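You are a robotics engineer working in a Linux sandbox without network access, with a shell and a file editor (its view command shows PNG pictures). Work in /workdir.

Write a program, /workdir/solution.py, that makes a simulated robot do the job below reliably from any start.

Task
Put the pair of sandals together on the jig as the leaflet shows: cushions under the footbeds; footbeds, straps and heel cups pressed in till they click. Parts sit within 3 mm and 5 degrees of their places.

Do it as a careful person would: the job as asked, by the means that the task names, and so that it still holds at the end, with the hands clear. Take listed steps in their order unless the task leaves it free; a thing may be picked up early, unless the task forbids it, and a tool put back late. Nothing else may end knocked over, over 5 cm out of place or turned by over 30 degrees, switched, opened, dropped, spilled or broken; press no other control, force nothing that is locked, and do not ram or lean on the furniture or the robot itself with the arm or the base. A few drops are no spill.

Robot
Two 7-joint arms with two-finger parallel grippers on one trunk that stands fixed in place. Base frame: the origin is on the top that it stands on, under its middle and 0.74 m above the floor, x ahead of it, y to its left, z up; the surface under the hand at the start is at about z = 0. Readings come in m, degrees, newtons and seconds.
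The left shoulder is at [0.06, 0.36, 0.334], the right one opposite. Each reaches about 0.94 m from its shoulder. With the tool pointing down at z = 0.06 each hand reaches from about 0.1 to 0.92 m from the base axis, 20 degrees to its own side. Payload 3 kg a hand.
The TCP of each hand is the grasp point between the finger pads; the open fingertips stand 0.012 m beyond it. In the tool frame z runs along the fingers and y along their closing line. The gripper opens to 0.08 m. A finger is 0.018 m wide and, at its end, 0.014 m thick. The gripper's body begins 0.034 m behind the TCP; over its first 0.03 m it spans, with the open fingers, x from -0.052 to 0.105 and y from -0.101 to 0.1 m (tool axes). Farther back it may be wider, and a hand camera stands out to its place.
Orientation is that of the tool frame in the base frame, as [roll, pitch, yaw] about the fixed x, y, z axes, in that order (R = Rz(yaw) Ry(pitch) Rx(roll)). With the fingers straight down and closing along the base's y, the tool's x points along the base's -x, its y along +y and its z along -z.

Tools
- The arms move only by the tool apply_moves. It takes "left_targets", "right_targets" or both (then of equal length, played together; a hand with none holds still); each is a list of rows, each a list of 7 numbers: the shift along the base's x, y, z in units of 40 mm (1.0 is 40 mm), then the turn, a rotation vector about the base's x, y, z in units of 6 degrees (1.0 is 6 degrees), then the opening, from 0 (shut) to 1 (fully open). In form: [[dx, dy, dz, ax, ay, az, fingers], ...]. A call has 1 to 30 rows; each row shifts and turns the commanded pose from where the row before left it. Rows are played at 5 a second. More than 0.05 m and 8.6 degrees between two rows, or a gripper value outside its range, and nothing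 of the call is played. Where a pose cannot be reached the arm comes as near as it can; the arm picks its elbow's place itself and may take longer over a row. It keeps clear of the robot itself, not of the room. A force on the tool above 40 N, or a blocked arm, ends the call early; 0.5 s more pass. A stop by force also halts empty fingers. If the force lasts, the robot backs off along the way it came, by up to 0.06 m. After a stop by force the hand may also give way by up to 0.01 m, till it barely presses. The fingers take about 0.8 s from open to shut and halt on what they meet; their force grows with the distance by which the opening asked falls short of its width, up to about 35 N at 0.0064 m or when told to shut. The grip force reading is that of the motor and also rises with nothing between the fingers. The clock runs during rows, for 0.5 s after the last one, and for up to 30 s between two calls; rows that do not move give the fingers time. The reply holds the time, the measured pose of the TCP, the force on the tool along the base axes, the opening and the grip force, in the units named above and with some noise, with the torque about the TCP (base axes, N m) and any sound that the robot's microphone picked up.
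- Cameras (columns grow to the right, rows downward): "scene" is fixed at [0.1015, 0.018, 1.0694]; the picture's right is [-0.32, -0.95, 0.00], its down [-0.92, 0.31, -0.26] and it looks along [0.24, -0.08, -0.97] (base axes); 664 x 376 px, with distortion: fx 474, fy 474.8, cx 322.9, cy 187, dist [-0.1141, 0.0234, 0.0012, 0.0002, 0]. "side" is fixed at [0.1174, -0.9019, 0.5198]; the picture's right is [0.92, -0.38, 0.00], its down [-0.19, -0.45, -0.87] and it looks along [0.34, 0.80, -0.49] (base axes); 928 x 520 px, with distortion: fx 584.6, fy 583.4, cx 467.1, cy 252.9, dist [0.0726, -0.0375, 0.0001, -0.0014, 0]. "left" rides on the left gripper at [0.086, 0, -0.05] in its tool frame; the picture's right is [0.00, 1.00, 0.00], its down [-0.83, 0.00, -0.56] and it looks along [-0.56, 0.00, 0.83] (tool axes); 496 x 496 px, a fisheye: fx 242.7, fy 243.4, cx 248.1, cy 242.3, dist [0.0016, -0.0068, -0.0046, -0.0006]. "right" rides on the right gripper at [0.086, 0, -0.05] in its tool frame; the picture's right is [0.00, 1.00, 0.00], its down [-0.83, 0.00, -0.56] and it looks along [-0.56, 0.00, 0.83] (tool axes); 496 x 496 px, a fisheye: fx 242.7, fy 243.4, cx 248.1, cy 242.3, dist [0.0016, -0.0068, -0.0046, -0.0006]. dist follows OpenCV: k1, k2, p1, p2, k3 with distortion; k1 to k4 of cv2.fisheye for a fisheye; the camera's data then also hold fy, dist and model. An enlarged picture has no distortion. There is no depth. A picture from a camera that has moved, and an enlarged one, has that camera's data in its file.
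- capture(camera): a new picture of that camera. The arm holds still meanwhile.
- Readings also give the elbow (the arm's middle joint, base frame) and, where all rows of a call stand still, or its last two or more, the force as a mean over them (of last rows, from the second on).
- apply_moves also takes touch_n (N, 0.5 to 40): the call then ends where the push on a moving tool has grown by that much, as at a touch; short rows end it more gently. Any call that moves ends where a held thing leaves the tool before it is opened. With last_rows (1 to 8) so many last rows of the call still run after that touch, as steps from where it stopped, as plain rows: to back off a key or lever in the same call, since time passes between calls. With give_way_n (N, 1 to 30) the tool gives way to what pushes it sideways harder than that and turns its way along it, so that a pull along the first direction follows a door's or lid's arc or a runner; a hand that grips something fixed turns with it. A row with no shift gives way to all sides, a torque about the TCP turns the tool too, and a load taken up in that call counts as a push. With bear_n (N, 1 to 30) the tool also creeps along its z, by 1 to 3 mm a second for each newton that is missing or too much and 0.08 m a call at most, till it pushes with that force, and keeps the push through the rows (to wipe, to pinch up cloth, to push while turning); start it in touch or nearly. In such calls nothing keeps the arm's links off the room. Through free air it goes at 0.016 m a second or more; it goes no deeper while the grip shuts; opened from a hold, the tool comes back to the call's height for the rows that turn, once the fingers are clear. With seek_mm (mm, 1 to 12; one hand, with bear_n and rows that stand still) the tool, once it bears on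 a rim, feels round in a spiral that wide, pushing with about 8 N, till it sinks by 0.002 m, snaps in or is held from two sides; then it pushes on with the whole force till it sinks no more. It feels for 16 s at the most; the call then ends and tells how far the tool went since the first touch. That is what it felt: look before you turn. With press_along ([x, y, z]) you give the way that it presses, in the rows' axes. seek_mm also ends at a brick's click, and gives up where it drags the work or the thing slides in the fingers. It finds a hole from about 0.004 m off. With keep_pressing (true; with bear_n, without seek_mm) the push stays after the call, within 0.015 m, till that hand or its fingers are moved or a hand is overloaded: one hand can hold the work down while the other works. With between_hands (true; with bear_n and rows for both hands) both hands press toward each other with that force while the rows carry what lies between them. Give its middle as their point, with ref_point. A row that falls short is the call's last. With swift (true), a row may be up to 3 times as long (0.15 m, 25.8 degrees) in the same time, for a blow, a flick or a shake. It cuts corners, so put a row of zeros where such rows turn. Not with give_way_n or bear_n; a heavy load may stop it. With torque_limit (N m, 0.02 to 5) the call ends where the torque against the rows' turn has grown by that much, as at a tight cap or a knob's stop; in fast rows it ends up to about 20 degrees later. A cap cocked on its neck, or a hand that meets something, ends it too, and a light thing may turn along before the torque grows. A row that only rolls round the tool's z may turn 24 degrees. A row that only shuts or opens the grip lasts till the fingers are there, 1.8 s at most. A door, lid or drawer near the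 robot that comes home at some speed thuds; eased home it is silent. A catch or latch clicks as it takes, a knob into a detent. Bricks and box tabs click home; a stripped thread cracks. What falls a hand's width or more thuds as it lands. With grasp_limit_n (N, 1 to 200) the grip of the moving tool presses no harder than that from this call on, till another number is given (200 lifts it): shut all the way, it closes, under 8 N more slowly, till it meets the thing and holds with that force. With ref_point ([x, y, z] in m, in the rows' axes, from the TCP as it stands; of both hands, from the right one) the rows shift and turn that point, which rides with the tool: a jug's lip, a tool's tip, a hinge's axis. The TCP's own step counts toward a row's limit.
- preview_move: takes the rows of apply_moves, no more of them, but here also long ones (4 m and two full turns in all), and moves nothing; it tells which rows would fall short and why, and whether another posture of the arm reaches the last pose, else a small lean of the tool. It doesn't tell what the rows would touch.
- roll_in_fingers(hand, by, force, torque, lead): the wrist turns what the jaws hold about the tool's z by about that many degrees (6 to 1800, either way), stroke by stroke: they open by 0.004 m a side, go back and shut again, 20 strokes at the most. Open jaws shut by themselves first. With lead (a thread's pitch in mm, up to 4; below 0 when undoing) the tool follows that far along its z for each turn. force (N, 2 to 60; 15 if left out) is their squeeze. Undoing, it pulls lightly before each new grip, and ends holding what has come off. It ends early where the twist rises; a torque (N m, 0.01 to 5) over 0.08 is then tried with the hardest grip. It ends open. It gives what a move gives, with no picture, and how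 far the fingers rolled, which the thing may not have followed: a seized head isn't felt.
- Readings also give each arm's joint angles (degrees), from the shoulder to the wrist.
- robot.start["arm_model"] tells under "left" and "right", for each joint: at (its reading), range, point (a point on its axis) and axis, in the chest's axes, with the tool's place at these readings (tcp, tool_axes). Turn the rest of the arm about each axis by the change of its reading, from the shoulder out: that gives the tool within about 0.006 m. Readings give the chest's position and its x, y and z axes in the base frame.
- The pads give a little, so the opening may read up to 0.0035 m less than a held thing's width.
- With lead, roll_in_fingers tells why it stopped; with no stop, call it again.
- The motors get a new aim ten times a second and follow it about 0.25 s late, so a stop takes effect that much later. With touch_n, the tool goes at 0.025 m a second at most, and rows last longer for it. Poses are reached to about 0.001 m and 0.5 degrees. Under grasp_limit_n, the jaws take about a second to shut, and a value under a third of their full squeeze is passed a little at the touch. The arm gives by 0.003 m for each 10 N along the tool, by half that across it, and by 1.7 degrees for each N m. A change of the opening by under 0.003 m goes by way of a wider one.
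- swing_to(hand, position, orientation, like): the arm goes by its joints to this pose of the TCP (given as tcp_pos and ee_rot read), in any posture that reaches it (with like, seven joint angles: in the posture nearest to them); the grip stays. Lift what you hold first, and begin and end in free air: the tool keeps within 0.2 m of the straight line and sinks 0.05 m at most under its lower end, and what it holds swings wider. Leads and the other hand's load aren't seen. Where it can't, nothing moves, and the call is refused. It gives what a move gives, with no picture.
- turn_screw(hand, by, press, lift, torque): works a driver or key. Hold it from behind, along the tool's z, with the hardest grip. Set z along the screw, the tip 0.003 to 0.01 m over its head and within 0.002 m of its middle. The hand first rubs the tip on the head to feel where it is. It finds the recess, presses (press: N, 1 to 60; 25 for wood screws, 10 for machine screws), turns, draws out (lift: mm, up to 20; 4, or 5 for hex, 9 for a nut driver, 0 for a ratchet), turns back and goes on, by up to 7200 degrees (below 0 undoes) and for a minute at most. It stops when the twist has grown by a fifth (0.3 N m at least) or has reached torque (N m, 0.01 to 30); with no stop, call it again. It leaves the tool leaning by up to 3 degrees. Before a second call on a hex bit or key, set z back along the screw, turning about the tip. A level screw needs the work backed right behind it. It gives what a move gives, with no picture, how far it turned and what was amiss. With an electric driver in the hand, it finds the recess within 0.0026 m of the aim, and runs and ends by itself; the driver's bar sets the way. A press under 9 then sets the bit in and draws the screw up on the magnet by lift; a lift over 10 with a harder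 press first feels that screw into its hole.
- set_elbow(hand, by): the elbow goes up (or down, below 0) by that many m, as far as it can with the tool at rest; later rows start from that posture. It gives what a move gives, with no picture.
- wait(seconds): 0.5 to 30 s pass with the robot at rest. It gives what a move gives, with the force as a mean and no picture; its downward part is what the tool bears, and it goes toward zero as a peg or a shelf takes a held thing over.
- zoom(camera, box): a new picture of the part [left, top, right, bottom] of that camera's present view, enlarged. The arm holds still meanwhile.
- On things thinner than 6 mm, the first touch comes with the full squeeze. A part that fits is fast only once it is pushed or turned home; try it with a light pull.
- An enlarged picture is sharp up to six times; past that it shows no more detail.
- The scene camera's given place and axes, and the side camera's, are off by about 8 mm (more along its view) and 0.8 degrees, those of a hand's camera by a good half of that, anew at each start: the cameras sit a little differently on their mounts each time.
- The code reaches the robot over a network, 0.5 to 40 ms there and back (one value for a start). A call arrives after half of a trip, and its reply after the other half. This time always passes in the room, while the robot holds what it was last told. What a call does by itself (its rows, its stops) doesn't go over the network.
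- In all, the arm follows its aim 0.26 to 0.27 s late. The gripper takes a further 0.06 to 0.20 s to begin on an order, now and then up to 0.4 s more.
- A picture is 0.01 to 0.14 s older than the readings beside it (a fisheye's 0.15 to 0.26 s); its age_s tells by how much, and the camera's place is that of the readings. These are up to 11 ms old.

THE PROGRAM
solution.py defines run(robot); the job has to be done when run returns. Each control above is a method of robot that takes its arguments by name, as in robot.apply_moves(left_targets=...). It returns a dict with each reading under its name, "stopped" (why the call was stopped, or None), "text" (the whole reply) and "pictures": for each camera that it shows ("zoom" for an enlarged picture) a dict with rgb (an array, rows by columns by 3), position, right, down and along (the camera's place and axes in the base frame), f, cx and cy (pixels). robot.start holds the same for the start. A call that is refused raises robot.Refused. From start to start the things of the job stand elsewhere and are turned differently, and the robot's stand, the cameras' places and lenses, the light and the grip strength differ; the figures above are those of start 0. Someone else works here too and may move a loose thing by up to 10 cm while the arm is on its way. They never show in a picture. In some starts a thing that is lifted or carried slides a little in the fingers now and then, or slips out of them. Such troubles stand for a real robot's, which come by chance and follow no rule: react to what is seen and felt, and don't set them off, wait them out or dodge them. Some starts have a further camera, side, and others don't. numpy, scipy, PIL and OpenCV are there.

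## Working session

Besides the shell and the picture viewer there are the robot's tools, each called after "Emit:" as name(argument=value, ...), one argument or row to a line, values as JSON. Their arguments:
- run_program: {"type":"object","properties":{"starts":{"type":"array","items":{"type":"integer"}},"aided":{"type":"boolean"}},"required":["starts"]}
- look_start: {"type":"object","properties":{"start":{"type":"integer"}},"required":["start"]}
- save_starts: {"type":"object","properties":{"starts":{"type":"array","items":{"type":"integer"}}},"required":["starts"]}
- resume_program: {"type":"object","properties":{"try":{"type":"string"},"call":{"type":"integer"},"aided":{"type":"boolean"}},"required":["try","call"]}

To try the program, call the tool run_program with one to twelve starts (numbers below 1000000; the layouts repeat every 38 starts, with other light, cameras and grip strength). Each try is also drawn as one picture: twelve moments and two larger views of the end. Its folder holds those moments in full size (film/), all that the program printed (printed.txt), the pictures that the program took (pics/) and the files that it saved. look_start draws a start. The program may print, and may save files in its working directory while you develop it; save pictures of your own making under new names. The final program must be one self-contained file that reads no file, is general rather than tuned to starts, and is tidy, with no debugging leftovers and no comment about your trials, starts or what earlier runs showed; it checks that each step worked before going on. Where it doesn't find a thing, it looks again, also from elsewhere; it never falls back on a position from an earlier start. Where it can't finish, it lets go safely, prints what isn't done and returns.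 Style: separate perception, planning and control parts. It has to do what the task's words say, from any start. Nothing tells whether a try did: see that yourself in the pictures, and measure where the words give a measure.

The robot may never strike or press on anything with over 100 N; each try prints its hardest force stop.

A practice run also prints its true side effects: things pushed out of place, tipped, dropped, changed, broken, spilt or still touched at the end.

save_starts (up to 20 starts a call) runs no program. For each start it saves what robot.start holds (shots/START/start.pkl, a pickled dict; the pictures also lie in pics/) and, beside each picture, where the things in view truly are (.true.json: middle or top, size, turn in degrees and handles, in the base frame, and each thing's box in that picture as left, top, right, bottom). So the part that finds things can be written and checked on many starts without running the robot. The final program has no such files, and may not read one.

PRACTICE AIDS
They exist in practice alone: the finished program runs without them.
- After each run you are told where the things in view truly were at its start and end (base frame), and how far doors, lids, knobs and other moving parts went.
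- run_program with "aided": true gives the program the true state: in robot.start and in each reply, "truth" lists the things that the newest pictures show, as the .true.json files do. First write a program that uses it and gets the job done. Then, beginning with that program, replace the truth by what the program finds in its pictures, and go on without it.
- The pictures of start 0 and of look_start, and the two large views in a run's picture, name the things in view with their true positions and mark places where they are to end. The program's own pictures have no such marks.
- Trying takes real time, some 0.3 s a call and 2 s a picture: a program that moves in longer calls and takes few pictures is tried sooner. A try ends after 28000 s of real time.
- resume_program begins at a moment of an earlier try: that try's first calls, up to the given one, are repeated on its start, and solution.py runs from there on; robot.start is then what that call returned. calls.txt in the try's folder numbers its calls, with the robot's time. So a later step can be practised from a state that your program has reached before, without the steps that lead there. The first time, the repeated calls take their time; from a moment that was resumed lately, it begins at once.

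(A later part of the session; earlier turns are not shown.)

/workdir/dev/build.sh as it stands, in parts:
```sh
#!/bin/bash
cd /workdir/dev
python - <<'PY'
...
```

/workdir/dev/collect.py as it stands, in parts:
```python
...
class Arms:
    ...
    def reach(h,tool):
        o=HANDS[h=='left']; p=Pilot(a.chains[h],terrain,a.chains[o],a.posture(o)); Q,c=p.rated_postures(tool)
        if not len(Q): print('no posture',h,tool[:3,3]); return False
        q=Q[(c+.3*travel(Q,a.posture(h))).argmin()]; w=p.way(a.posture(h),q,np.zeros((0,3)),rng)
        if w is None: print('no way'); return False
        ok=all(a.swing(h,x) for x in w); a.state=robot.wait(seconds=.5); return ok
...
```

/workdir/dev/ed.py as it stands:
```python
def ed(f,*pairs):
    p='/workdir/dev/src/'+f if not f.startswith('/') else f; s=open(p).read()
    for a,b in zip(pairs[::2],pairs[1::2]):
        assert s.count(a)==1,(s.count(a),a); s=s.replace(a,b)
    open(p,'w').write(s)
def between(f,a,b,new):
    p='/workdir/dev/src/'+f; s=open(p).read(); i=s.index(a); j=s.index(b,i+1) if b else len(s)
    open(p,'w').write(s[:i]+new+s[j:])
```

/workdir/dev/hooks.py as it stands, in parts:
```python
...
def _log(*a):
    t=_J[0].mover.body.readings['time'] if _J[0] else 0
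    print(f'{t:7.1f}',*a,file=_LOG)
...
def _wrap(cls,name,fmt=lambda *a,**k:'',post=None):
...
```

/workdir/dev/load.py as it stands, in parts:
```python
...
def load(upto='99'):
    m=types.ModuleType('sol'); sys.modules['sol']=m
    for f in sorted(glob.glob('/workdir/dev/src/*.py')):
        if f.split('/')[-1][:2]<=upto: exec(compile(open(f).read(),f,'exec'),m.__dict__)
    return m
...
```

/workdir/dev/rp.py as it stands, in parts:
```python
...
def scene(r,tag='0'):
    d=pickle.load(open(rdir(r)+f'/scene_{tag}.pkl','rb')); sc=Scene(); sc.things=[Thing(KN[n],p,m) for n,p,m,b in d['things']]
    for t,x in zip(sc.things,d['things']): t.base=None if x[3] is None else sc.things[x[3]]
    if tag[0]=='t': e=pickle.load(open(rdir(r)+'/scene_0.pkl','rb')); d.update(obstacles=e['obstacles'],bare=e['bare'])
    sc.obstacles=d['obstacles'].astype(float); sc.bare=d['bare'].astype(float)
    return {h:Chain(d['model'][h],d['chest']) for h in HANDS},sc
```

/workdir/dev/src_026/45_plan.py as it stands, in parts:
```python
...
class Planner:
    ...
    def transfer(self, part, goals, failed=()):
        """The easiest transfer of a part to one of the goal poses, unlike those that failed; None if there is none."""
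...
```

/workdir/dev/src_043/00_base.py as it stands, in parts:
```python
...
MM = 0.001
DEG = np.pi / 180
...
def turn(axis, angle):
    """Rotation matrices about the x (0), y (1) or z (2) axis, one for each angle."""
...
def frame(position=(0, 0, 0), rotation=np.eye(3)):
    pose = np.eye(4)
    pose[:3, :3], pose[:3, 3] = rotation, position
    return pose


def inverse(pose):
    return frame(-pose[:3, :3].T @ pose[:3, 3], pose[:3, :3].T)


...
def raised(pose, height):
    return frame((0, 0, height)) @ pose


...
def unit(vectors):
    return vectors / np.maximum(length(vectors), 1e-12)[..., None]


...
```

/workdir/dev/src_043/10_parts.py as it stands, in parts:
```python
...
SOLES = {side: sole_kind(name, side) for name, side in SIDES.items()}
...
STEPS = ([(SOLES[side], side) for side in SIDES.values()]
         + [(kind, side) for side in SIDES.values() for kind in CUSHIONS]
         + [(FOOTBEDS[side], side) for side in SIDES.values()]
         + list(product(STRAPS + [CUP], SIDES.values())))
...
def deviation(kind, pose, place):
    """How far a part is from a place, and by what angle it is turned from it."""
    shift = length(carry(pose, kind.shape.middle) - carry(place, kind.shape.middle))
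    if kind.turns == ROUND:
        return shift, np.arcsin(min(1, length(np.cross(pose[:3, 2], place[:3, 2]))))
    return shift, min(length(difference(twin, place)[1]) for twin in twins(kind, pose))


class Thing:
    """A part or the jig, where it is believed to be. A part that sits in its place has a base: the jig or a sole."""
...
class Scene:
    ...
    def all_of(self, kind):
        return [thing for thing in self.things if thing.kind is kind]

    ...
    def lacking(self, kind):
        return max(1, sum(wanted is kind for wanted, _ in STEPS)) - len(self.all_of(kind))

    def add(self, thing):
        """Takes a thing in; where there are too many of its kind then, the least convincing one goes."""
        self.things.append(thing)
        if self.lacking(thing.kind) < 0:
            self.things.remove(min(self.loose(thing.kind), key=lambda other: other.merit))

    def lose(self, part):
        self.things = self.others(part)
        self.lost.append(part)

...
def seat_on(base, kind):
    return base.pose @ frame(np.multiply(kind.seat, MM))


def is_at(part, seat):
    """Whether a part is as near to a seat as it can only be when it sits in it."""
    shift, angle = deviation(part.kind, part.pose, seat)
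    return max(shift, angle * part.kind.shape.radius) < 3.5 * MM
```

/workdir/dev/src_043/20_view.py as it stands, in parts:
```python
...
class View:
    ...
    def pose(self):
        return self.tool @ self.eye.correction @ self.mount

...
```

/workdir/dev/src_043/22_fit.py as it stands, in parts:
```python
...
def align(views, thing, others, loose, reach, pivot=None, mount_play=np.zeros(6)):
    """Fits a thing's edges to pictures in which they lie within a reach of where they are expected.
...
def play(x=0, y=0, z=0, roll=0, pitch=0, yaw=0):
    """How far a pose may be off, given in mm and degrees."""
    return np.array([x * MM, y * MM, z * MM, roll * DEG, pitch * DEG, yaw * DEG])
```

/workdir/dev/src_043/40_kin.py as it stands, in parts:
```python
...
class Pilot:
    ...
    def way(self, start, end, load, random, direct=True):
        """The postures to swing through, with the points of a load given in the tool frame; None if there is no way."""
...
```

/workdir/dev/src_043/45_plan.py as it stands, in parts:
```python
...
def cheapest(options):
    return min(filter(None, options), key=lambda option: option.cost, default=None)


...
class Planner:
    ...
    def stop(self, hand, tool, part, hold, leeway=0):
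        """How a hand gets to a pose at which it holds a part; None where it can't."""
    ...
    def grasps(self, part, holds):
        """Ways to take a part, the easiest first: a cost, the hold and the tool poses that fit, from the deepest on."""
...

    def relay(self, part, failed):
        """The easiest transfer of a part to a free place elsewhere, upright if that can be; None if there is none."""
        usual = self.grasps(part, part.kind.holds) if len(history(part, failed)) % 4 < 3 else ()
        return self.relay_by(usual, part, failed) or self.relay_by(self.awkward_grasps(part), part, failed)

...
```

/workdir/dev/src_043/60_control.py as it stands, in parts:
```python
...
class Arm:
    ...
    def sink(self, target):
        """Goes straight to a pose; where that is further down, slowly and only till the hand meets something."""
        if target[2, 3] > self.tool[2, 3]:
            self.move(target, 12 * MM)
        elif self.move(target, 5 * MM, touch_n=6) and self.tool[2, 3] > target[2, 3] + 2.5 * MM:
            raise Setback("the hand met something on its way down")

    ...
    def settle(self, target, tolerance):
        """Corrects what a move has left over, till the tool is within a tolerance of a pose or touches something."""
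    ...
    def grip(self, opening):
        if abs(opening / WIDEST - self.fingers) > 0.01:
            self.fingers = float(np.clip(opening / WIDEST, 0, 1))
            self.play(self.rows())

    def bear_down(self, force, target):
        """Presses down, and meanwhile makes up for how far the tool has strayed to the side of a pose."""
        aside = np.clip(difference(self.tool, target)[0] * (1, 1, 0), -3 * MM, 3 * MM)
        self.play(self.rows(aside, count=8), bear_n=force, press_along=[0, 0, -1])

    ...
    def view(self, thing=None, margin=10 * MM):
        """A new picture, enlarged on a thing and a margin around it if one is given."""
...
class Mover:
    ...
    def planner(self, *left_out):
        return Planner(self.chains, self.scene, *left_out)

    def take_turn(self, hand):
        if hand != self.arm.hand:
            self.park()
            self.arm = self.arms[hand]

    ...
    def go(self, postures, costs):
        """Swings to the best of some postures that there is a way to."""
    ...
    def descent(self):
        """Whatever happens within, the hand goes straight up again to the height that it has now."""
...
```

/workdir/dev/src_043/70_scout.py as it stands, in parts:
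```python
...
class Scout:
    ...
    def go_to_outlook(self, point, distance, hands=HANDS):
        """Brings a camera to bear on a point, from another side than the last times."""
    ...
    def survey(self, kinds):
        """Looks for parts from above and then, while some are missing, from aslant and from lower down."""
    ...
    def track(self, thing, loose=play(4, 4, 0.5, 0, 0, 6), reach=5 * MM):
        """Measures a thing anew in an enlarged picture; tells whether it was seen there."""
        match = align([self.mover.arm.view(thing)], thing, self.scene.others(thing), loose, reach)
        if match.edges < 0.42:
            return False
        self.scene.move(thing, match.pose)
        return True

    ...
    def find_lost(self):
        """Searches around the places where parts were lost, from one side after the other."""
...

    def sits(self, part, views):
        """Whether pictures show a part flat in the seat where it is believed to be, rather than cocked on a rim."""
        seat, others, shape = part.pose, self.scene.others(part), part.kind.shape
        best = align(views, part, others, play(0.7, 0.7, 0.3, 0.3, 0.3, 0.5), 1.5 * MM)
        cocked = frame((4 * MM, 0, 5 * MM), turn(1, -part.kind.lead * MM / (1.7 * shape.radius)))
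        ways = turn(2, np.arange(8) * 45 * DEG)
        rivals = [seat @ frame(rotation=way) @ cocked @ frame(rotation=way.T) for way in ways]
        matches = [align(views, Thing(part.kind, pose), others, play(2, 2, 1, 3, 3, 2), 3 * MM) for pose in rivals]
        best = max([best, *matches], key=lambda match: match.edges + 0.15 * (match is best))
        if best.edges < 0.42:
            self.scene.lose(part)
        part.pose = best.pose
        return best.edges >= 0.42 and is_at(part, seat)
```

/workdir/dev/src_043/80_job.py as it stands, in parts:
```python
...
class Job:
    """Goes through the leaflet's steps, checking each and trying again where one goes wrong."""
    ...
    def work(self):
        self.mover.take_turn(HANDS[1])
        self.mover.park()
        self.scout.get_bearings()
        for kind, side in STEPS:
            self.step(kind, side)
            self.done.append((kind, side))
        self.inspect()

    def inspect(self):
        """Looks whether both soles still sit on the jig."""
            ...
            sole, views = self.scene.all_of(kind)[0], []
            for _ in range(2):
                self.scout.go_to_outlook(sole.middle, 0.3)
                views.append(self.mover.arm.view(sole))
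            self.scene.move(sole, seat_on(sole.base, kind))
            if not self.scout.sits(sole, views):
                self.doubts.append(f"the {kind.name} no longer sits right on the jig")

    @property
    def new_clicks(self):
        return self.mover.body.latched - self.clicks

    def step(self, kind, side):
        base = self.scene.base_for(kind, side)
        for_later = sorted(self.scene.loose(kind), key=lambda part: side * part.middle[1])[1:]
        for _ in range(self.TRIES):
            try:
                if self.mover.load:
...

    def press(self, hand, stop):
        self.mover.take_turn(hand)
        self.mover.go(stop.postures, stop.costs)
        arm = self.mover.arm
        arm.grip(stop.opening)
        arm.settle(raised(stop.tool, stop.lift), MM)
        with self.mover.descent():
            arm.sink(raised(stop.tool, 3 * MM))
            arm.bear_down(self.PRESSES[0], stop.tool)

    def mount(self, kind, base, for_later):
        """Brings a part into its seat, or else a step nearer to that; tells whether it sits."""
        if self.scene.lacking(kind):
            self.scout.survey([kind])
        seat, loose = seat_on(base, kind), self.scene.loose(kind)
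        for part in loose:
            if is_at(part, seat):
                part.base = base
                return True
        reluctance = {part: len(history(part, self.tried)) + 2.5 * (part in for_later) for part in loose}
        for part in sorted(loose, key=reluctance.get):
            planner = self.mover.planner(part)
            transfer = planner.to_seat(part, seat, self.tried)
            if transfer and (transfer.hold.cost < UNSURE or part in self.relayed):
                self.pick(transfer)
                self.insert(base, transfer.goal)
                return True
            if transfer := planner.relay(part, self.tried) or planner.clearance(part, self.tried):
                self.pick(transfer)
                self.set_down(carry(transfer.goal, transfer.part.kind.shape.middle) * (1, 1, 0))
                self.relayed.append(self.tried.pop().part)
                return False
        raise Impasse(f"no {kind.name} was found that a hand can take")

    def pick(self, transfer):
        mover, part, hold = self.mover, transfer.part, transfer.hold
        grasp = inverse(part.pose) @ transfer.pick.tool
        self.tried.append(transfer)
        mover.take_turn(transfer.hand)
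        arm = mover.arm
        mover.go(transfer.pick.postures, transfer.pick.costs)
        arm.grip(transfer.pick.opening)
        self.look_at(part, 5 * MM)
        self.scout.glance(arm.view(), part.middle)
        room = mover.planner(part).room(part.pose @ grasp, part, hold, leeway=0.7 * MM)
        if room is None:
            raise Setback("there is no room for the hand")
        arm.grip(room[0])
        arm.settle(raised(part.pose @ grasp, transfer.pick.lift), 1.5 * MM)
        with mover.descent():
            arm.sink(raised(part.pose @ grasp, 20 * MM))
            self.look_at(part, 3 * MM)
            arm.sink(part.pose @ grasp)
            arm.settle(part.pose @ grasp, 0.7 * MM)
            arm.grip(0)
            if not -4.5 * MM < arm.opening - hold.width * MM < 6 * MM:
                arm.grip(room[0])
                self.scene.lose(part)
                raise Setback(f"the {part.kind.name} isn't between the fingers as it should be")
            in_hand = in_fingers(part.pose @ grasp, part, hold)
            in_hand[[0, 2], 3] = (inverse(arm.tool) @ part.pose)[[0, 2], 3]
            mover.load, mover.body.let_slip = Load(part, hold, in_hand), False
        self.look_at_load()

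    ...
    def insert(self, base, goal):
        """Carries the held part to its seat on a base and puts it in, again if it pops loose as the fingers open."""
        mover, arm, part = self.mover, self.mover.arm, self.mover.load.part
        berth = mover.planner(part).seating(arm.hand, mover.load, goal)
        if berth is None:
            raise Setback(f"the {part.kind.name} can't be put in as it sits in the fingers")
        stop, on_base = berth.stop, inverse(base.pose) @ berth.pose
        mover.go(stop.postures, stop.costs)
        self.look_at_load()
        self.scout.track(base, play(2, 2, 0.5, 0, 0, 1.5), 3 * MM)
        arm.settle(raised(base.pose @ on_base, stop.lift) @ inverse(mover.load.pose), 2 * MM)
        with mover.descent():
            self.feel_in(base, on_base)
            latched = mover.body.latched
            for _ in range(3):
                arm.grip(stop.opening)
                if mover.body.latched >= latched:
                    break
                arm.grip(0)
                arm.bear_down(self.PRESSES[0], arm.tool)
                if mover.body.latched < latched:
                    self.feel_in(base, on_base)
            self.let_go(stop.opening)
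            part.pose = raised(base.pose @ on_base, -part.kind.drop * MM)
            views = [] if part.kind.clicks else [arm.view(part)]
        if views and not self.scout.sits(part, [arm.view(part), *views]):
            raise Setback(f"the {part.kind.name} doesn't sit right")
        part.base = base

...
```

View /workdir/pics/a.png

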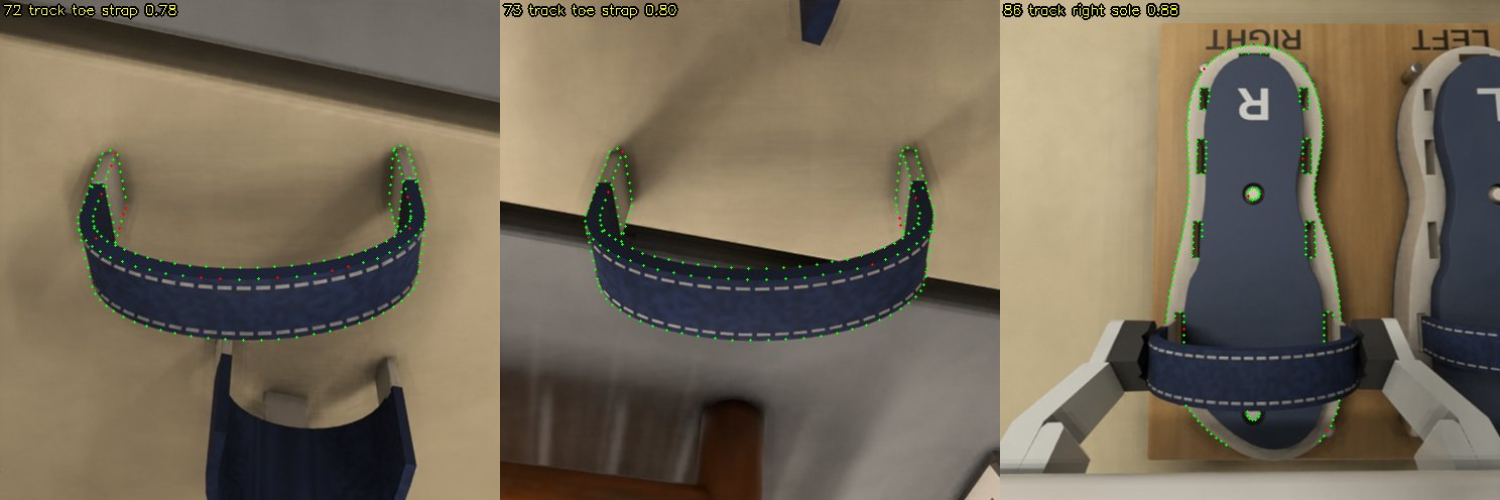

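View /workdir/runs/043_start67/film.png

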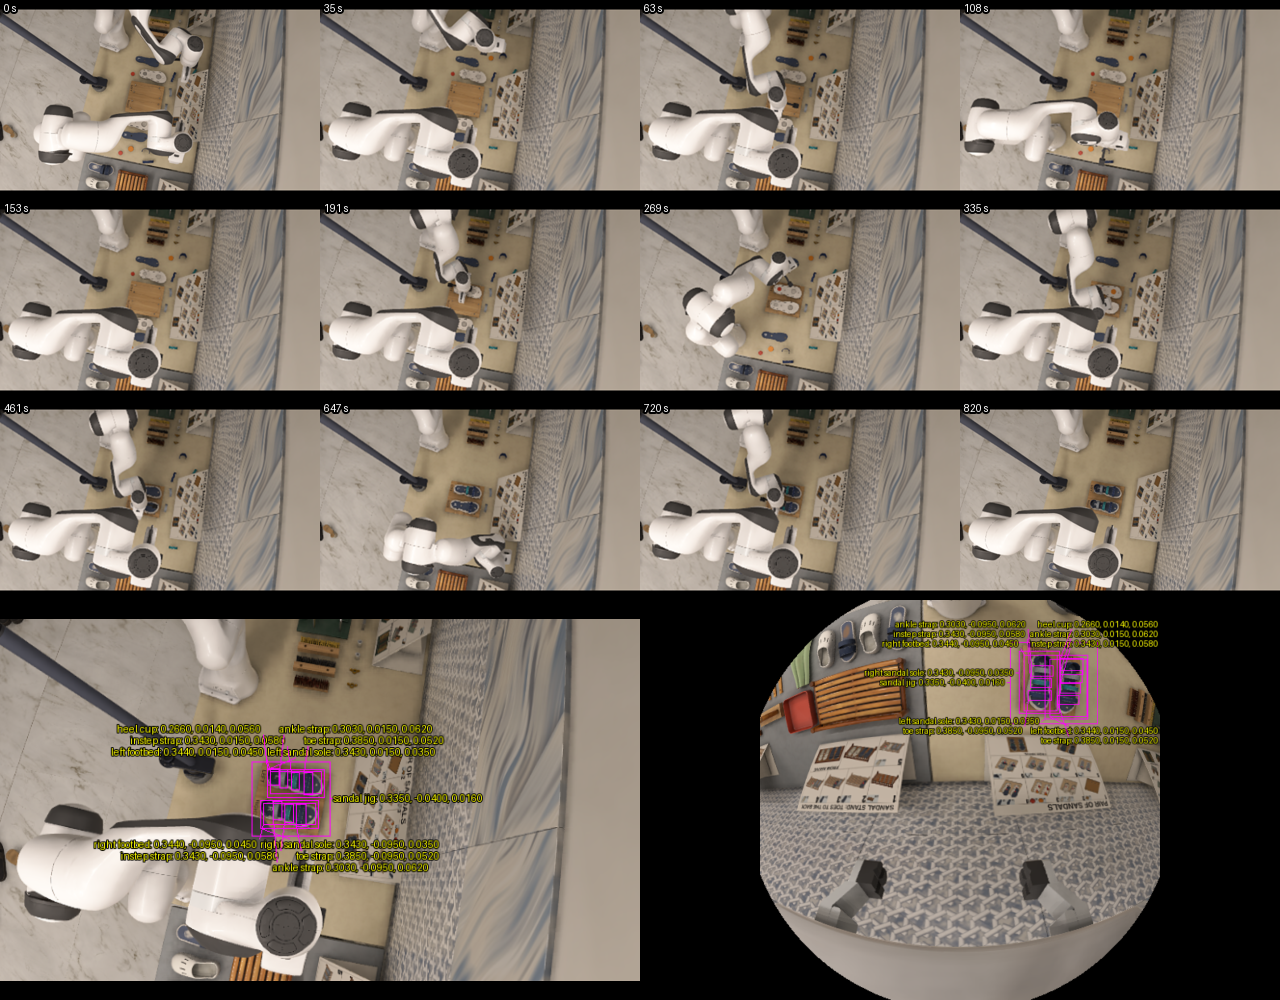

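```bash
cd /workdir/dev; cat > /tmp/e.py <<'EOF'
import sys; sys.path.insert(0,'/workdir/dev')
from ed import *
between('80_job.py', '        self.inspect()\n', '    @property\n    def new_clicks', '''        for sole in [self.scene.all_of(kind)[0] for kind in SOLES.values()]:
            if not self.scout.inspect(sole, sole.base):
                self.doubts.append(f"the {sole.kind.name} no longer sits right on the jig")

''')
between('80_job.py', '    def press(self, hand, stop):', '        reluctance =', '''    def reach(self, hand, stop):
        """Brings an empty hand above a stop, with its fingers set for it."""
        self.mover.take_turn(hand)
        self.mover.go(stop.postures, stop.costs)
        self.mover.arm.grip(stop.opening)
        return self.mover.arm

    def press(self, hand, stop):
        arm = self.reach(hand, stop)
        arm.settle(raised(stop.tool, stop.lift), MM)
        with self.mover.descent():
            arm.sink(raised(stop.tool, 3 * MM))
            arm.bear_down(self.PRESSES[0], stop.tool)

    def jog(self, part, seat):
        """Closes the fingers a little just above a pocket, so that a cushion that hangs on its rim drops in."""
        hand = self.mover.arm.hand
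        if stop := self.mover.planner(part).jogging(hand, part, seat):
            arm = self.reach(hand, stop)
            with self.mover.descent():
                arm.sink(raised(stop.tool, 12 * MM))
                arm.settle(stop.tool, 0.7 * MM)
                arm.grip((part.kind.holds[0].width - 5) * MM)
                arm.grip(stop.opening)

    def mount(self, kind, base, for_later):
        """Brings a part into its seat, or else a step nearer to that; tells whether it sits."""
        if self.scene.lacking(kind):
            self.scout.survey([kind])
        for part in self.scene.loose(kind):
            if deviation(kind, part.pose, seat_on(base, kind))[0] < 8 * MM:
                if kind.drop:
                    with suppress(Setback):
                        self.jog(part, seat_on(base, kind))
                if self.scout.inspect(part, base):
                    part.base = base
                    return True
                self.scout.find_lost()
        seat, loose = seat_on(base, kind), self.scene.loose(kind)
''')
ed('80_job.py','''        mover.take_turn(transfer.hand)
        arm = mover.arm
        mover.go(transfer.pick.postures, transfer.pick.costs)
        arm.grip(transfer.pick.opening)
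''','''        arm = self.reach(transfer.hand, transfer.pick)
''',
'''        if views and not self.scout.sits(part, [arm.view(part), *views]):''',
'''        if views and not self.scout.sits(part, part.pose, [arm.view(part), *views]):''')
ed('45_plan.py','''    def relay(self, part, failed):''','''    def jogging(self, hand, part, seat):
        """How a hand sets its fingers around a seat, one of them beside where a part hangs on its rim, or None."""
        above, aside = Thing(part.kind, raised(seat, part.kind.drop * MM)), unit((part.middle - seat[:3, 3])[:2])
        stops = (self.stop(hand, tool, above, hold) for _, hold, tools in self.grasps(above, part.kind.holds[:1])
                 for tool in islice(tools, 1) if abs(tool[:2, 1] @ aside) > 0.75)
        return cheapest(islice(filter(None, stops), 6))

    def relay(self, part, failed):''')
between('70_scout.py','    def sits(self, part, views):',None,'''    def inspect(self, part, base):
        """Looks from two sides whether a part sits in its seat on a base."""
        views = []
        for _ in range(2):
            self.go_to_outlook(part.middle, 0.2 + part.kind.shape.radius)
            views.append(self.mover.arm.view(part))
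        self.track(base, play(2, 2, 0.5, 0, 0, 1.5), 3 * MM)
        return self.sits(part, seat_on(base, part.kind), views)

    def sits(self, part, seat, views):
        """Whether pictures show a part flat in a seat, rather than cocked on its rim or where it was seen last."""
        kind, others = part.kind, self.scene.others(part)
        best = align(views, Thing(kind, seat), others, play(0.7, 0.7, 0.3, 0.3, 0.3, 0.5), 1.5 * MM)
        cocked = frame((4 * MM, 0, 5 * MM), turn(1, -kind.lead * MM / (1.7 * kind.shape.radius)))
        ways = turn(2, np.arange(8) * 45 * DEG)
        rivals = [part.pose] + [seat @ frame(rotation=way) @ cocked @ frame(rotation=way.T) for way in ways]
        matches = [align(views, Thing(kind, pose), others, play(2, 2, 1, 3, 3, 2), 3 * MM) for pose in rivals]
        best = max([best, *matches], key=lambda match: match.edges + 0.15 * (match is best))
        if best.edges < 0.42:
            self.scene.lose(part)
        part.pose = best.pose
        return best.edges >= 0.42 and is_at(part, seat)
''')
EOF
python /tmp/e.py; cat drops.py; cat > cock.py <<'EOF'
# ---- test: let cushions go off centre ----
_wrap(Job,'jog'); _wrap(Scout,'inspect')
del STEPS[6:]
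_fi=Job.feel_in; _seen=set(); _rng=np.random.default_rng(os.getpid())
def _f(self,base,on_base):
    kind=self.mover.load.part.kind; arm=self.mover.arm
    if not kind.drop or len(self.done) in _seen: return _fi(self,base,on_base)
    _seen.add(len(self.done)); a=_rng.uniform(0,2*np.pi); r=_rng.uniform(2.2,3.5)*MM
    tool=lambda h: frame((r*np.cos(a),r*np.sin(a),h))@base.pose@on_base@inverse(self.mover.load.pose)
    _log('COCK',round(a/DEG),round(r/MM,1))
    arm.sink(tool(10*MM)); arm.settle(tool(3.5*MM),.6*MM)
Job.feel_in=_f
EOF
./build.sh cock.py; awk 'length>120 {print FILENAME": "FNR": "length}' src/*.py
```

```text
# practice only: let go of some parts on their way, to exercise the recovery
_R=np.random.default_rng(); _DROP=[False]; _step=Job.step; _swing=Arm.swing
def _s(self,kind,side):
    _DROP[0]=_R.random()<.55; return _step(self,kind,side)
Job.step=_s
def _w(self,posture,*a):
    if _DROP[0] and _J[0].mover.load:
        _DROP[0]=False; _swing(self,self.posture+_R.uniform(.15,.9)*(posture-self.posture)); _log('INJECTED DROP')
        self.grip(WIDEST); self.body.rest(); self.grip(0); self.body.let_slip=True; return 'the held thing left the tool'
    return _swing(self,posture,*a)
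Arm.swing=_w
2436 ../solution.py
```

Emit:
run_program(
  starts=[69,70,72,75,79,81],
  aided=true,
)

```text
start 69: the program ran to its end; ended at 553 s after 478 calls; force stops 0; side effects: none; picture: runs/044_start69/film.png
truly, at the start (base frame, m): sandal jig middle [0.335, -0.19, 0.016], turned -90.0 degrees; left sandal sole middle [0.297, -0.013, 0.014], turned 2.0 degrees; heel cushion middle [0.474, 0.065, 0.005], turned -37.0 degrees; ball cushion middle [0.441, 0.158, 0.005], turned -11.0 degrees; right sandal sole middle [0.313, -0.363, 0.014], turned -4.0 degrees; heel cushion middle [0.4, -0.505, 0.005], turned 35.0 degrees; ball cushion middle [0.582, -0.506, 0.005], turned 120.0 degrees; left footbed middle [0.248, 0.107, 0.004], turned -21.0 degrees; toe strap middle [0.659, 0.078, 0.022], turned -84.0 degrees; instep strap middle [0.482, -0.025, 0.028], turned 25.0 degrees; ankle strap middle [0.49, -0.123, 0.032], turned -3.0 degrees; heel cup middle [0.576, 0.182, 0.026], turned 93.0 degrees; right footbed middle [0.274, -0.466, 0.004], turned 2.0 degrees; toe strap middle [0.462, -0.448, 0.022], turned -80.0 degrees; instep strap middle [0.477, -0.538, 0.028], turned -148.0 degrees; ankle strap middle [0.449, -0.366, 0.032], turned 3.0 degrees
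truly, at the end (base frame, m): sandal jig middle [0.335, -0.19, 0.016], turned -90.0 degrees; left sandal sole middle [0.343, -0.134, 0.035], turned 1.0 degrees; heel cushion middle [0.285, -0.135, 0.036], turned -28.0 degrees; ball cushion middle [0.383, -0.132, 0.036], turned 67.0 degrees; right sandal sole middle [0.342, -0.245, 0.035], turned 1.0 degrees; heel cushion middle [0.285, -0.246, 0.036], turned -150.0 degrees; ball cushion middle [0.383, -0.245, 0.036], turned 101.0 degrees; left footbed middle [0.248, 0.107, 0.004], turned -21.0 degrees; toe strap middle [0.659, 0.078, 0.022], turned -84.0 degrees; instep strap middle [0.482, -0.025, 0.028], turned 25.0 degrees; ankle strap middle [0.49, -0.123, 0.032], turned -3.0 degrees; heel cup middle [0.576, 0.182, 0.026], turned 93.0 degrees; right footbed middle [0.274, -0.466, 0.004], turned 2.0 degrees; toe strap middle [0.462, -0.448, 0.022], turned -80.0 degrees; instep strap middle [0.477, -0.538, 0.028], turned -148.0 degrees; ankle strap middle [0.449, -0.366, 0.032], turned 3.0 degrees
Trying again: the heel cushion doesn't sit right.
Trying again: the ball cushion doesn't sit right.
Trying again: the heel cushion doesn't sit right.
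Trying again: the ball cushion doesn't sit right.
Both sandals are together.

start 70: the program ran to its end; ended at 1275 s after 1350 calls; force stops 0; side effects: none; picture: runs/044_start70/film.png
truly, at the start (base frame, m): sandal jig middle [0.335, 0.01, 0.016], turned -90.0 degrees; left sandal sole middle [0.329, 0.187, 0.014], turned -4.0 degrees; heel cushion middle [0.156, 0.27, 0.005], turned 128.0 degrees; ball cushion middle [0.129, 0.104, 0.005], turned 130.0 degrees; right sandal sole middle [0.348, -0.173, 0.014], turned 1.0 degrees; heel cushion middle [0.175, 0.017, 0.005], turned 17.0 degrees; ball cushion middle [0.184, -0.315, 0.005], turned -122.0 degrees; left footbed middle [0.325, 0.282, 0.004], turned 0.0 degrees; toe strap middle [0.42, 0.361, 0.022], turned 37.0 degrees; instep strap middle [0.484, 0.344, 0.028], turned 26.0 degrees; ankle strap middle [0.484, 0.134, 0.032], turned 17.0 degrees; heel cup middle [0.473, 0.237, 0.026], turned -22.0 degrees; right footbed middle [0.329, -0.284, 0.004], turned 0.0 degrees; toe strap middle [0.295, -0.372, 0.022], turned -2.0 degrees; instep strap middle [0.607, -0.281, 0.028], turned 37.0 degrees; ankle strap middle [0.485, -0.024, 0.032], turned -3.0 degrees
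truly, at the end (base frame, m): sandal jig middle [0.343, 0.015, 0.016], turned -93.0 degrees; left sandal sole middle [0.355, 0.07, 0.035], turned -3.0 degrees; heel cushion middle [0.54, -0.328, 0.005], turned 35.0 degrees; ball cushion middle [0.129, 0.104, 0.005], turned 130.0 degrees; right sandal sole middle [0.348, -0.041, 0.035], turned -3.0 degrees; heel cushion middle [0.161, -0.189, 0.005], turned 77.0 degrees; ball cushion middle [0.184, -0.315, 0.005], turned -122.0 degrees; left footbed middle [0.325, 0.282, 0.004], turned 0.0 degrees; toe strap middle [0.42, 0.361, 0.022], turned 37.0 degrees; instep strap middle [0.484, 0.344, 0.028], turned 26.0 degrees; ankle strap middle [0.484, 0.134, 0.032], turned 17.0 degrees; heel cup middle [0.473, 0.237, 0.026], turned -22.0 degrees; right footbed middle [0.329, -0.284, 0.004], turned 0.0 degrees; toe strap middle [0.295, -0.372, 0.022], turned -2.0 degrees; instep strap middle [0.607, -0.281, 0.028], turned 37.0 degrees; ankle strap middle [0.485, -0.024, 0.032], turned -3.0 degrees
Trying again: the heel cushion doesn't sit right.
Trying again: the heel cushion doesn't go into its place.
Trying again: the heel cushion doesn't go into its place.
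Trying again: the heel cushion doesn't go into its place.
Trying again: the heel cushion doesn't go into its place.
Trying again: the heel cushion doesn't go into its place.
Trying again: the heel cushion doesn't go into its place.
Trying again: the heel cushion doesn't go into its place.
Trying again: the heel cushion doesn't go into its place.
Trying again: the heel cushion doesn't go into its place.
Trying again: the hand met something on its way down.
Trying again: the heel cushion doesn't go into its place.
Trying again: the hand met something on its way down.
Giving up: the heel cushion couldn't be put in.
Not done: the left sandal lacks its heel cushion; the left sandal lacks its ball cushion; the right sandal lacks its heel cushion; the right sandal lacks its ball cushion.

start 72: the program ran to its end; ended at 662 s after 532 calls; force stops 0; side effects: none; picture: runs/044_start72/film.png
truly, at the start (base frame, m): sandal jig middle [0.335, 0.01, 0.016], turned -90.0 degrees; left sandal sole middle [0.32, 0.183, 0.014], turned 0.0 degrees; heel cushion middle [0.1, 0.227, 0.005], turned 11.0 degrees; ball cushion middle [0.285, 0.383, 0.005], turned 17.0 degrees; right sandal sole middle [0.322, -0.158, 0.014], turned 0.0 degrees; heel cushion middle [0.325, -0.304, 0.005], turned 45.0 degrees; ball cushion middle [0.398, -0.259, 0.005], turned -100.0 degrees; left footbed middle [0.317, 0.292, 0.004], turned 1.0 degrees; toe strap middle [0.491, 0.264, 0.022], turned 26.0 degrees; instep strap middle [0.445, 0.426, 0.028], turned 101.0 degrees; ankle strap middle [0.454, 0.169, 0.032], turned 0.0 degrees; heel cup middle [0.177, 0.194, 0.026], turned 141.0 degrees; right footbed middle [0.107, -0.226, 0.004], turned 0.0 degrees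; toe strap middle [0.484, -0.315, 0.022], turned -150.0 degrees; instep strap middle [0.369, -0.35, 0.028], turned 90.0 degrees; ankle strap middle [0.454, -0.159, 0.032], turned 8.0 degrees
truly, at the end (base frame, m): sandal jig middle [0.335, 0.01, 0.016], turned -90.0 degrees; left sandal sole middle [0.343, 0.067, 0.035], turned 0.0 degrees; heel cushion middle [0.284, 0.067, 0.036], turned 66.0 degrees; ball cushion middle [0.382, 0.067, 0.036], turned -42.0 degrees; right sandal sole middle [0.344, -0.047, 0.035], turned 1.0 degrees; heel cushion middle [0.285, -0.048, 0.036], turned 101.0 degrees; ball cushion middle [0.383, -0.046, 0.036], turned -101.0 degrees; left footbed middle [0.317, 0.292, 0.004], turned 1.0 degrees; toe strap middle [0.491, 0.264, 0.022], turned 26.0 degrees; instep strap middle [0.445, 0.426, 0.028], turned 101.0 degrees; ankle strap middle [0.454, 0.169, 0.032], turned 0.0 degrees; heel cup middle [0.177, 0.194, 0.026], turned 141.0 degrees; right footbed middle [0.107, -0.226, 0.004], turned 0.0 degrees; toe strap middle [0.484, -0.315, 0.022], turned -150.0 degrees; instep strap middle [0.369, -0.35, 0.028], turned 91.0 degrees; ankle strap middle [0.454, -0.159, 0.032], turned 8.0 degrees
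Trying again: the left sole isn't where it was.
Trying again: the heel cushion doesn't sit right.
Trying again: the hand met something on its way down.
Trying again: the ball cushion doesn't sit right.
Trying again: the hand met something on its way down.
Trying again: the hand met something on its way down.
Trying again: the heel cushion doesn't sit right.
Trying again: the ball cushion doesn't sit right.
Both sandals are together.

start 75: the program ran to its end; ended at 576 s after 463 calls; force stops 0; side effects: none; picture: runs/044_start75/film.png
truly, at the start (base frame, m): sandal jig middle [0.335, -0.29, 0.016], turned -90.0 degrees; left sandal sole middle [0.308, -0.116, 0.014], turned 4.0 degrees; heel cushion middle [0.15, 0.064, 0.005], turned 174.0 degrees; ball cushion middle [0.422, 0.045, 0.005], turned 59.0 degrees; right sandal sole middle [0.343, -0.469, 0.014], turned 2.0 degrees; heel cushion middle [0.596, -0.54, 0.005], turned 147.0 degrees; ball cushion middle [0.196, -0.645, 0.005], turned 84.0 degrees; left footbed middle [0.26, -0.023, 0.004], turned 0.0 degrees; toe strap middle [0.624, 0.025, 0.022], turned -180.0 degrees; instep strap middle [0.465, -0.028, 0.028], turned -133.0 degrees; ankle strap middle [0.503, -0.242, 0.032], turned -13.0 degrees; heel cup middle [0.07, 0.092, 0.026], turned -125.0 degrees; right footbed middle [0.357, -0.629, 0.004], turned -93.0 degrees; toe strap middle [0.491, -0.573, 0.022], turned -122.0 degrees; instep strap middle [0.49, -0.437, 0.028], turned -175.0 degrees; ankle strap middle [0.488, -0.314, 0.032], turned 11.0 degrees
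truly, at the end (base frame, m): sandal jig middle [0.335, -0.29, 0.016], turned -90.0 degrees; left sandal sole middle [0.343, -0.234, 0.035], turned 1.0 degrees; heel cushion middle [0.285, -0.235, 0.036], turned -157.0 degrees; ball cushion middle [0.384, -0.233, 0.036], turned 86.0 degrees; right sandal sole middle [0.344, -0.346, 0.035], turned 1.0 degrees; heel cushion middle [0.286, -0.348, 0.036], turned -146.0 degrees; ball cushion middle [0.383, -0.347, 0.036], turned 86.0 degrees; left footbed middle [0.26, -0.023, 0.004], turned 0.0 degrees; toe strap middle [0.624, 0.025, 0.022], turned -180.0 degrees; instep strap middle [0.465, -0.028, 0.028], turned -133.0 degrees; ankle strap middle [0.503, -0.242, 0.032], turned -13.0 degrees; heel cup middle [0.07, 0.092, 0.026], turned -125.0 degrees; right footbed middle [0.357, -0.629, 0.004], turned -93.0 degrees; toe strap middle [0.491, -0.573, 0.022], turned -122.0 degrees; instep strap middle [0.49, -0.437, 0.028], turned -175.0 degrees; ankle strap middle [0.488, -0.314, 0.032], turned 11.0 degrees
Trying again: the heel cushion doesn't sit right.
Trying again: the ball cushion doesn't sit right.
Trying again: there is no room for the hand.
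Trying again: the heel cushion doesn't sit right.
Trying again: the ball cushion isn't where it was.
Trying again: the ball cushion doesn't sit right.
Both sandals are together.

start 79: the program ran to its end; ended at 746 s after 531 calls; force stops 0; side effects: none; picture: runs/044_start79/film.png
truly, at the start (base frame, m): sandal jig middle [0.335, 0.01, 0.016], turned -90.0 degrees; left sandal sole middle [0.326, 0.189, 0.014], turned -2.0 degrees; heel cushion middle [0.56, 0.335, 0.005], turned 90.0 degrees; ball cushion middle [0.06, 0.145, 0.005], turned -5.0 degrees; right sandal sole middle [0.322, -0.161, 0.014], turned 1.0 degrees; heel cushion middle [0.473, -0.363, 0.005], turned 51.0 degrees; ball cushion middle [0.413, -0.352, 0.005], turned 71.0 degrees; left footbed middle [0.325, 0.282, 0.004], turned 0.0 degrees; toe strap middle [0.141, 0.212, 0.022], turned -26.0 degrees; instep strap middle [0.345, 0.366, 0.028], turned -44.0 degrees; ankle strap middle [0.491, 0.129, 0.032], turned 7.0 degrees; heel cup middle [0.498, 0.372, 0.026], turned -79.0 degrees; right footbed middle [0.39, -0.267, 0.004], turned 1.0 degrees; toe strap middle [0.557, -0.242, 0.022], turned 74.0 degrees; instep strap middle [0.483, -0.095, 0.028], turned 174.0 degrees; ankle strap middle [0.495, 0.006, 0.032], turned 15.0 degrees
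truly, at the end (base frame, m): sandal jig middle [0.335, 0.01, 0.016], turned -90.0 degrees; left sandal sole middle [0.345, 0.065, 0.035], turned 1.0 degrees; heel cushion middle [0.288, 0.063, 0.036], turned 90.0 degrees; ball cushion middle [0.386, 0.067, 0.036], turned -32.0 degrees; right sandal sole middle [0.345, -0.044, 0.035], turned -2.0 degrees; heel cushion middle [0.286, -0.044, 0.036], turned 54.0 degrees; ball cushion middle [0.385, -0.046, 0.04], turned 113.0 degrees; left footbed middle [0.325, 0.282, 0.004], turned 0.0 degrees; toe strap middle [0.141, 0.212, 0.022], turned -26.0 degrees; instep strap middle [0.345, 0.366, 0.028], turned -44.0 degrees; ankle strap middle [0.491, 0.129, 0.032], turned 7.0 degrees; heel cup middle [0.498, 0.372, 0.026], turned -79.0 degrees; right footbed middle [0.39, -0.267, 0.004], turned 1.0 degrees; toe strap middle [0.557, -0.242, 0.022], turned 74.0 degrees; instep strap middle [0.483, -0.095, 0.028], turned 174.0 degrees; ankle strap middle [0.495, 0.006, 0.032], turned 15.0 degrees
Trying again: the left sole isn't where it was.
Trying again: the right sole slipped out of the fingers.
Trying again: the heel cushion doesn't sit right.
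Trying again: the heel cushion isn't between the fingers as it should be.
Trying again: the ball cushion doesn't sit right.
Trying again: the heel cushion doesn't sit right.
Trying again: the heel cushion isn't between the fingers as it should be.
Trying again: the ball cushion doesn't sit right.
Giving up: no ball cushion was found that a hand can take.
Not done: the right sandal lacks its ball cushion.

start 81: the program ran to its end; ended at 648 s after 531 calls; force stops 0; side effects: none; picture: runs/044_start81/film.png
truly, at the start (base frame, m): sandal jig middle [0.335, -0.49, 0.016], turned -90.0 degrees; left sandal sole middle [0.271, -0.318, 0.014], turned -3.0 degrees; heel cushion middle [0.2, -0.23, 0.005], turned -15.0 degrees; ball cushion middle [0.466, -0.114, 0.005], turned 155.0 degrees; right sandal sole middle [0.078, -0.539, 0.014], turned -7.0 degrees; heel cushion middle [0.047, -0.764, 0.005], turned -123.0 degrees; ball cushion middle [0.192, -0.746, 0.005], turned 92.0 degrees; left footbed middle [0.343, -0.214, 0.004], turned -2.0 degrees; toe strap middle [0.533, -0.269, 0.022], turned 18.0 degrees; instep strap middle [0.466, -0.311, 0.028], turned -73.0 degrees; ankle strap middle [0.486, -0.455, 0.032], turned -12.0 degrees; heel cup middle [0.554, -0.177, 0.026], turned 134.0 degrees; right footbed middle [0.323, -0.804, 0.004], turned 9.0 degrees; toe strap middle [0.469, -0.805, 0.022], turned 170.0 degrees; instep strap middle [0.61, -0.827, 0.028], turned 20.0 degrees; ankle strap middle [0.48, -0.657, 0.032], turned 13.0 degrees
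truly, at the end (base frame, m): sandal jig middle [0.335, -0.49, 0.016], turned -90.0 degrees; left sandal sole middle [0.343, -0.435, 0.035], turned -1.0 degrees; heel cushion middle [0.284, -0.434, 0.036], turned -11.0 degrees; ball cushion middle [0.382, -0.435, 0.036], turned -139.0 degrees; right sandal sole middle [0.344, -0.546, 0.035], turned 0.0 degrees; heel cushion middle [0.287, -0.546, 0.036], turned 30.0 degrees; ball cushion middle [0.385, -0.546, 0.036], turned 139.0 degrees; left footbed middle [0.343, -0.214, 0.004], turned -2.0 degrees; toe strap middle [0.533, -0.269, 0.022], turned 18.0 degrees; instep strap middle [0.466, -0.311, 0.028], turned -73.0 degrees; ankle strap middle [0.486, -0.455, 0.032], turned -12.0 degrees; heel cup middle [0.554, -0.177, 0.026], turned 134.0 degrees; right footbed middle [0.323, -0.804, 0.004], turned 9.0 degrees; toe strap middle [0.469, -0.805, 0.022], turned 170.0 degrees; instep strap middle [0.61, -0.827, 0.028], turned 20.0 degrees; ankle strap middle [0.48, -0.657, 0.032], turned 13.0 degrees
Trying again: the heel cushion doesn't sit right.
Trying again: the ball cushion doesn't sit right.
Trying again: the heel cushion doesn't sit right.
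Trying again: the heel cushion isn't between the fingers as it should be.
Trying again: the ball cushion doesn't sit right.
Both sandals are together.
```

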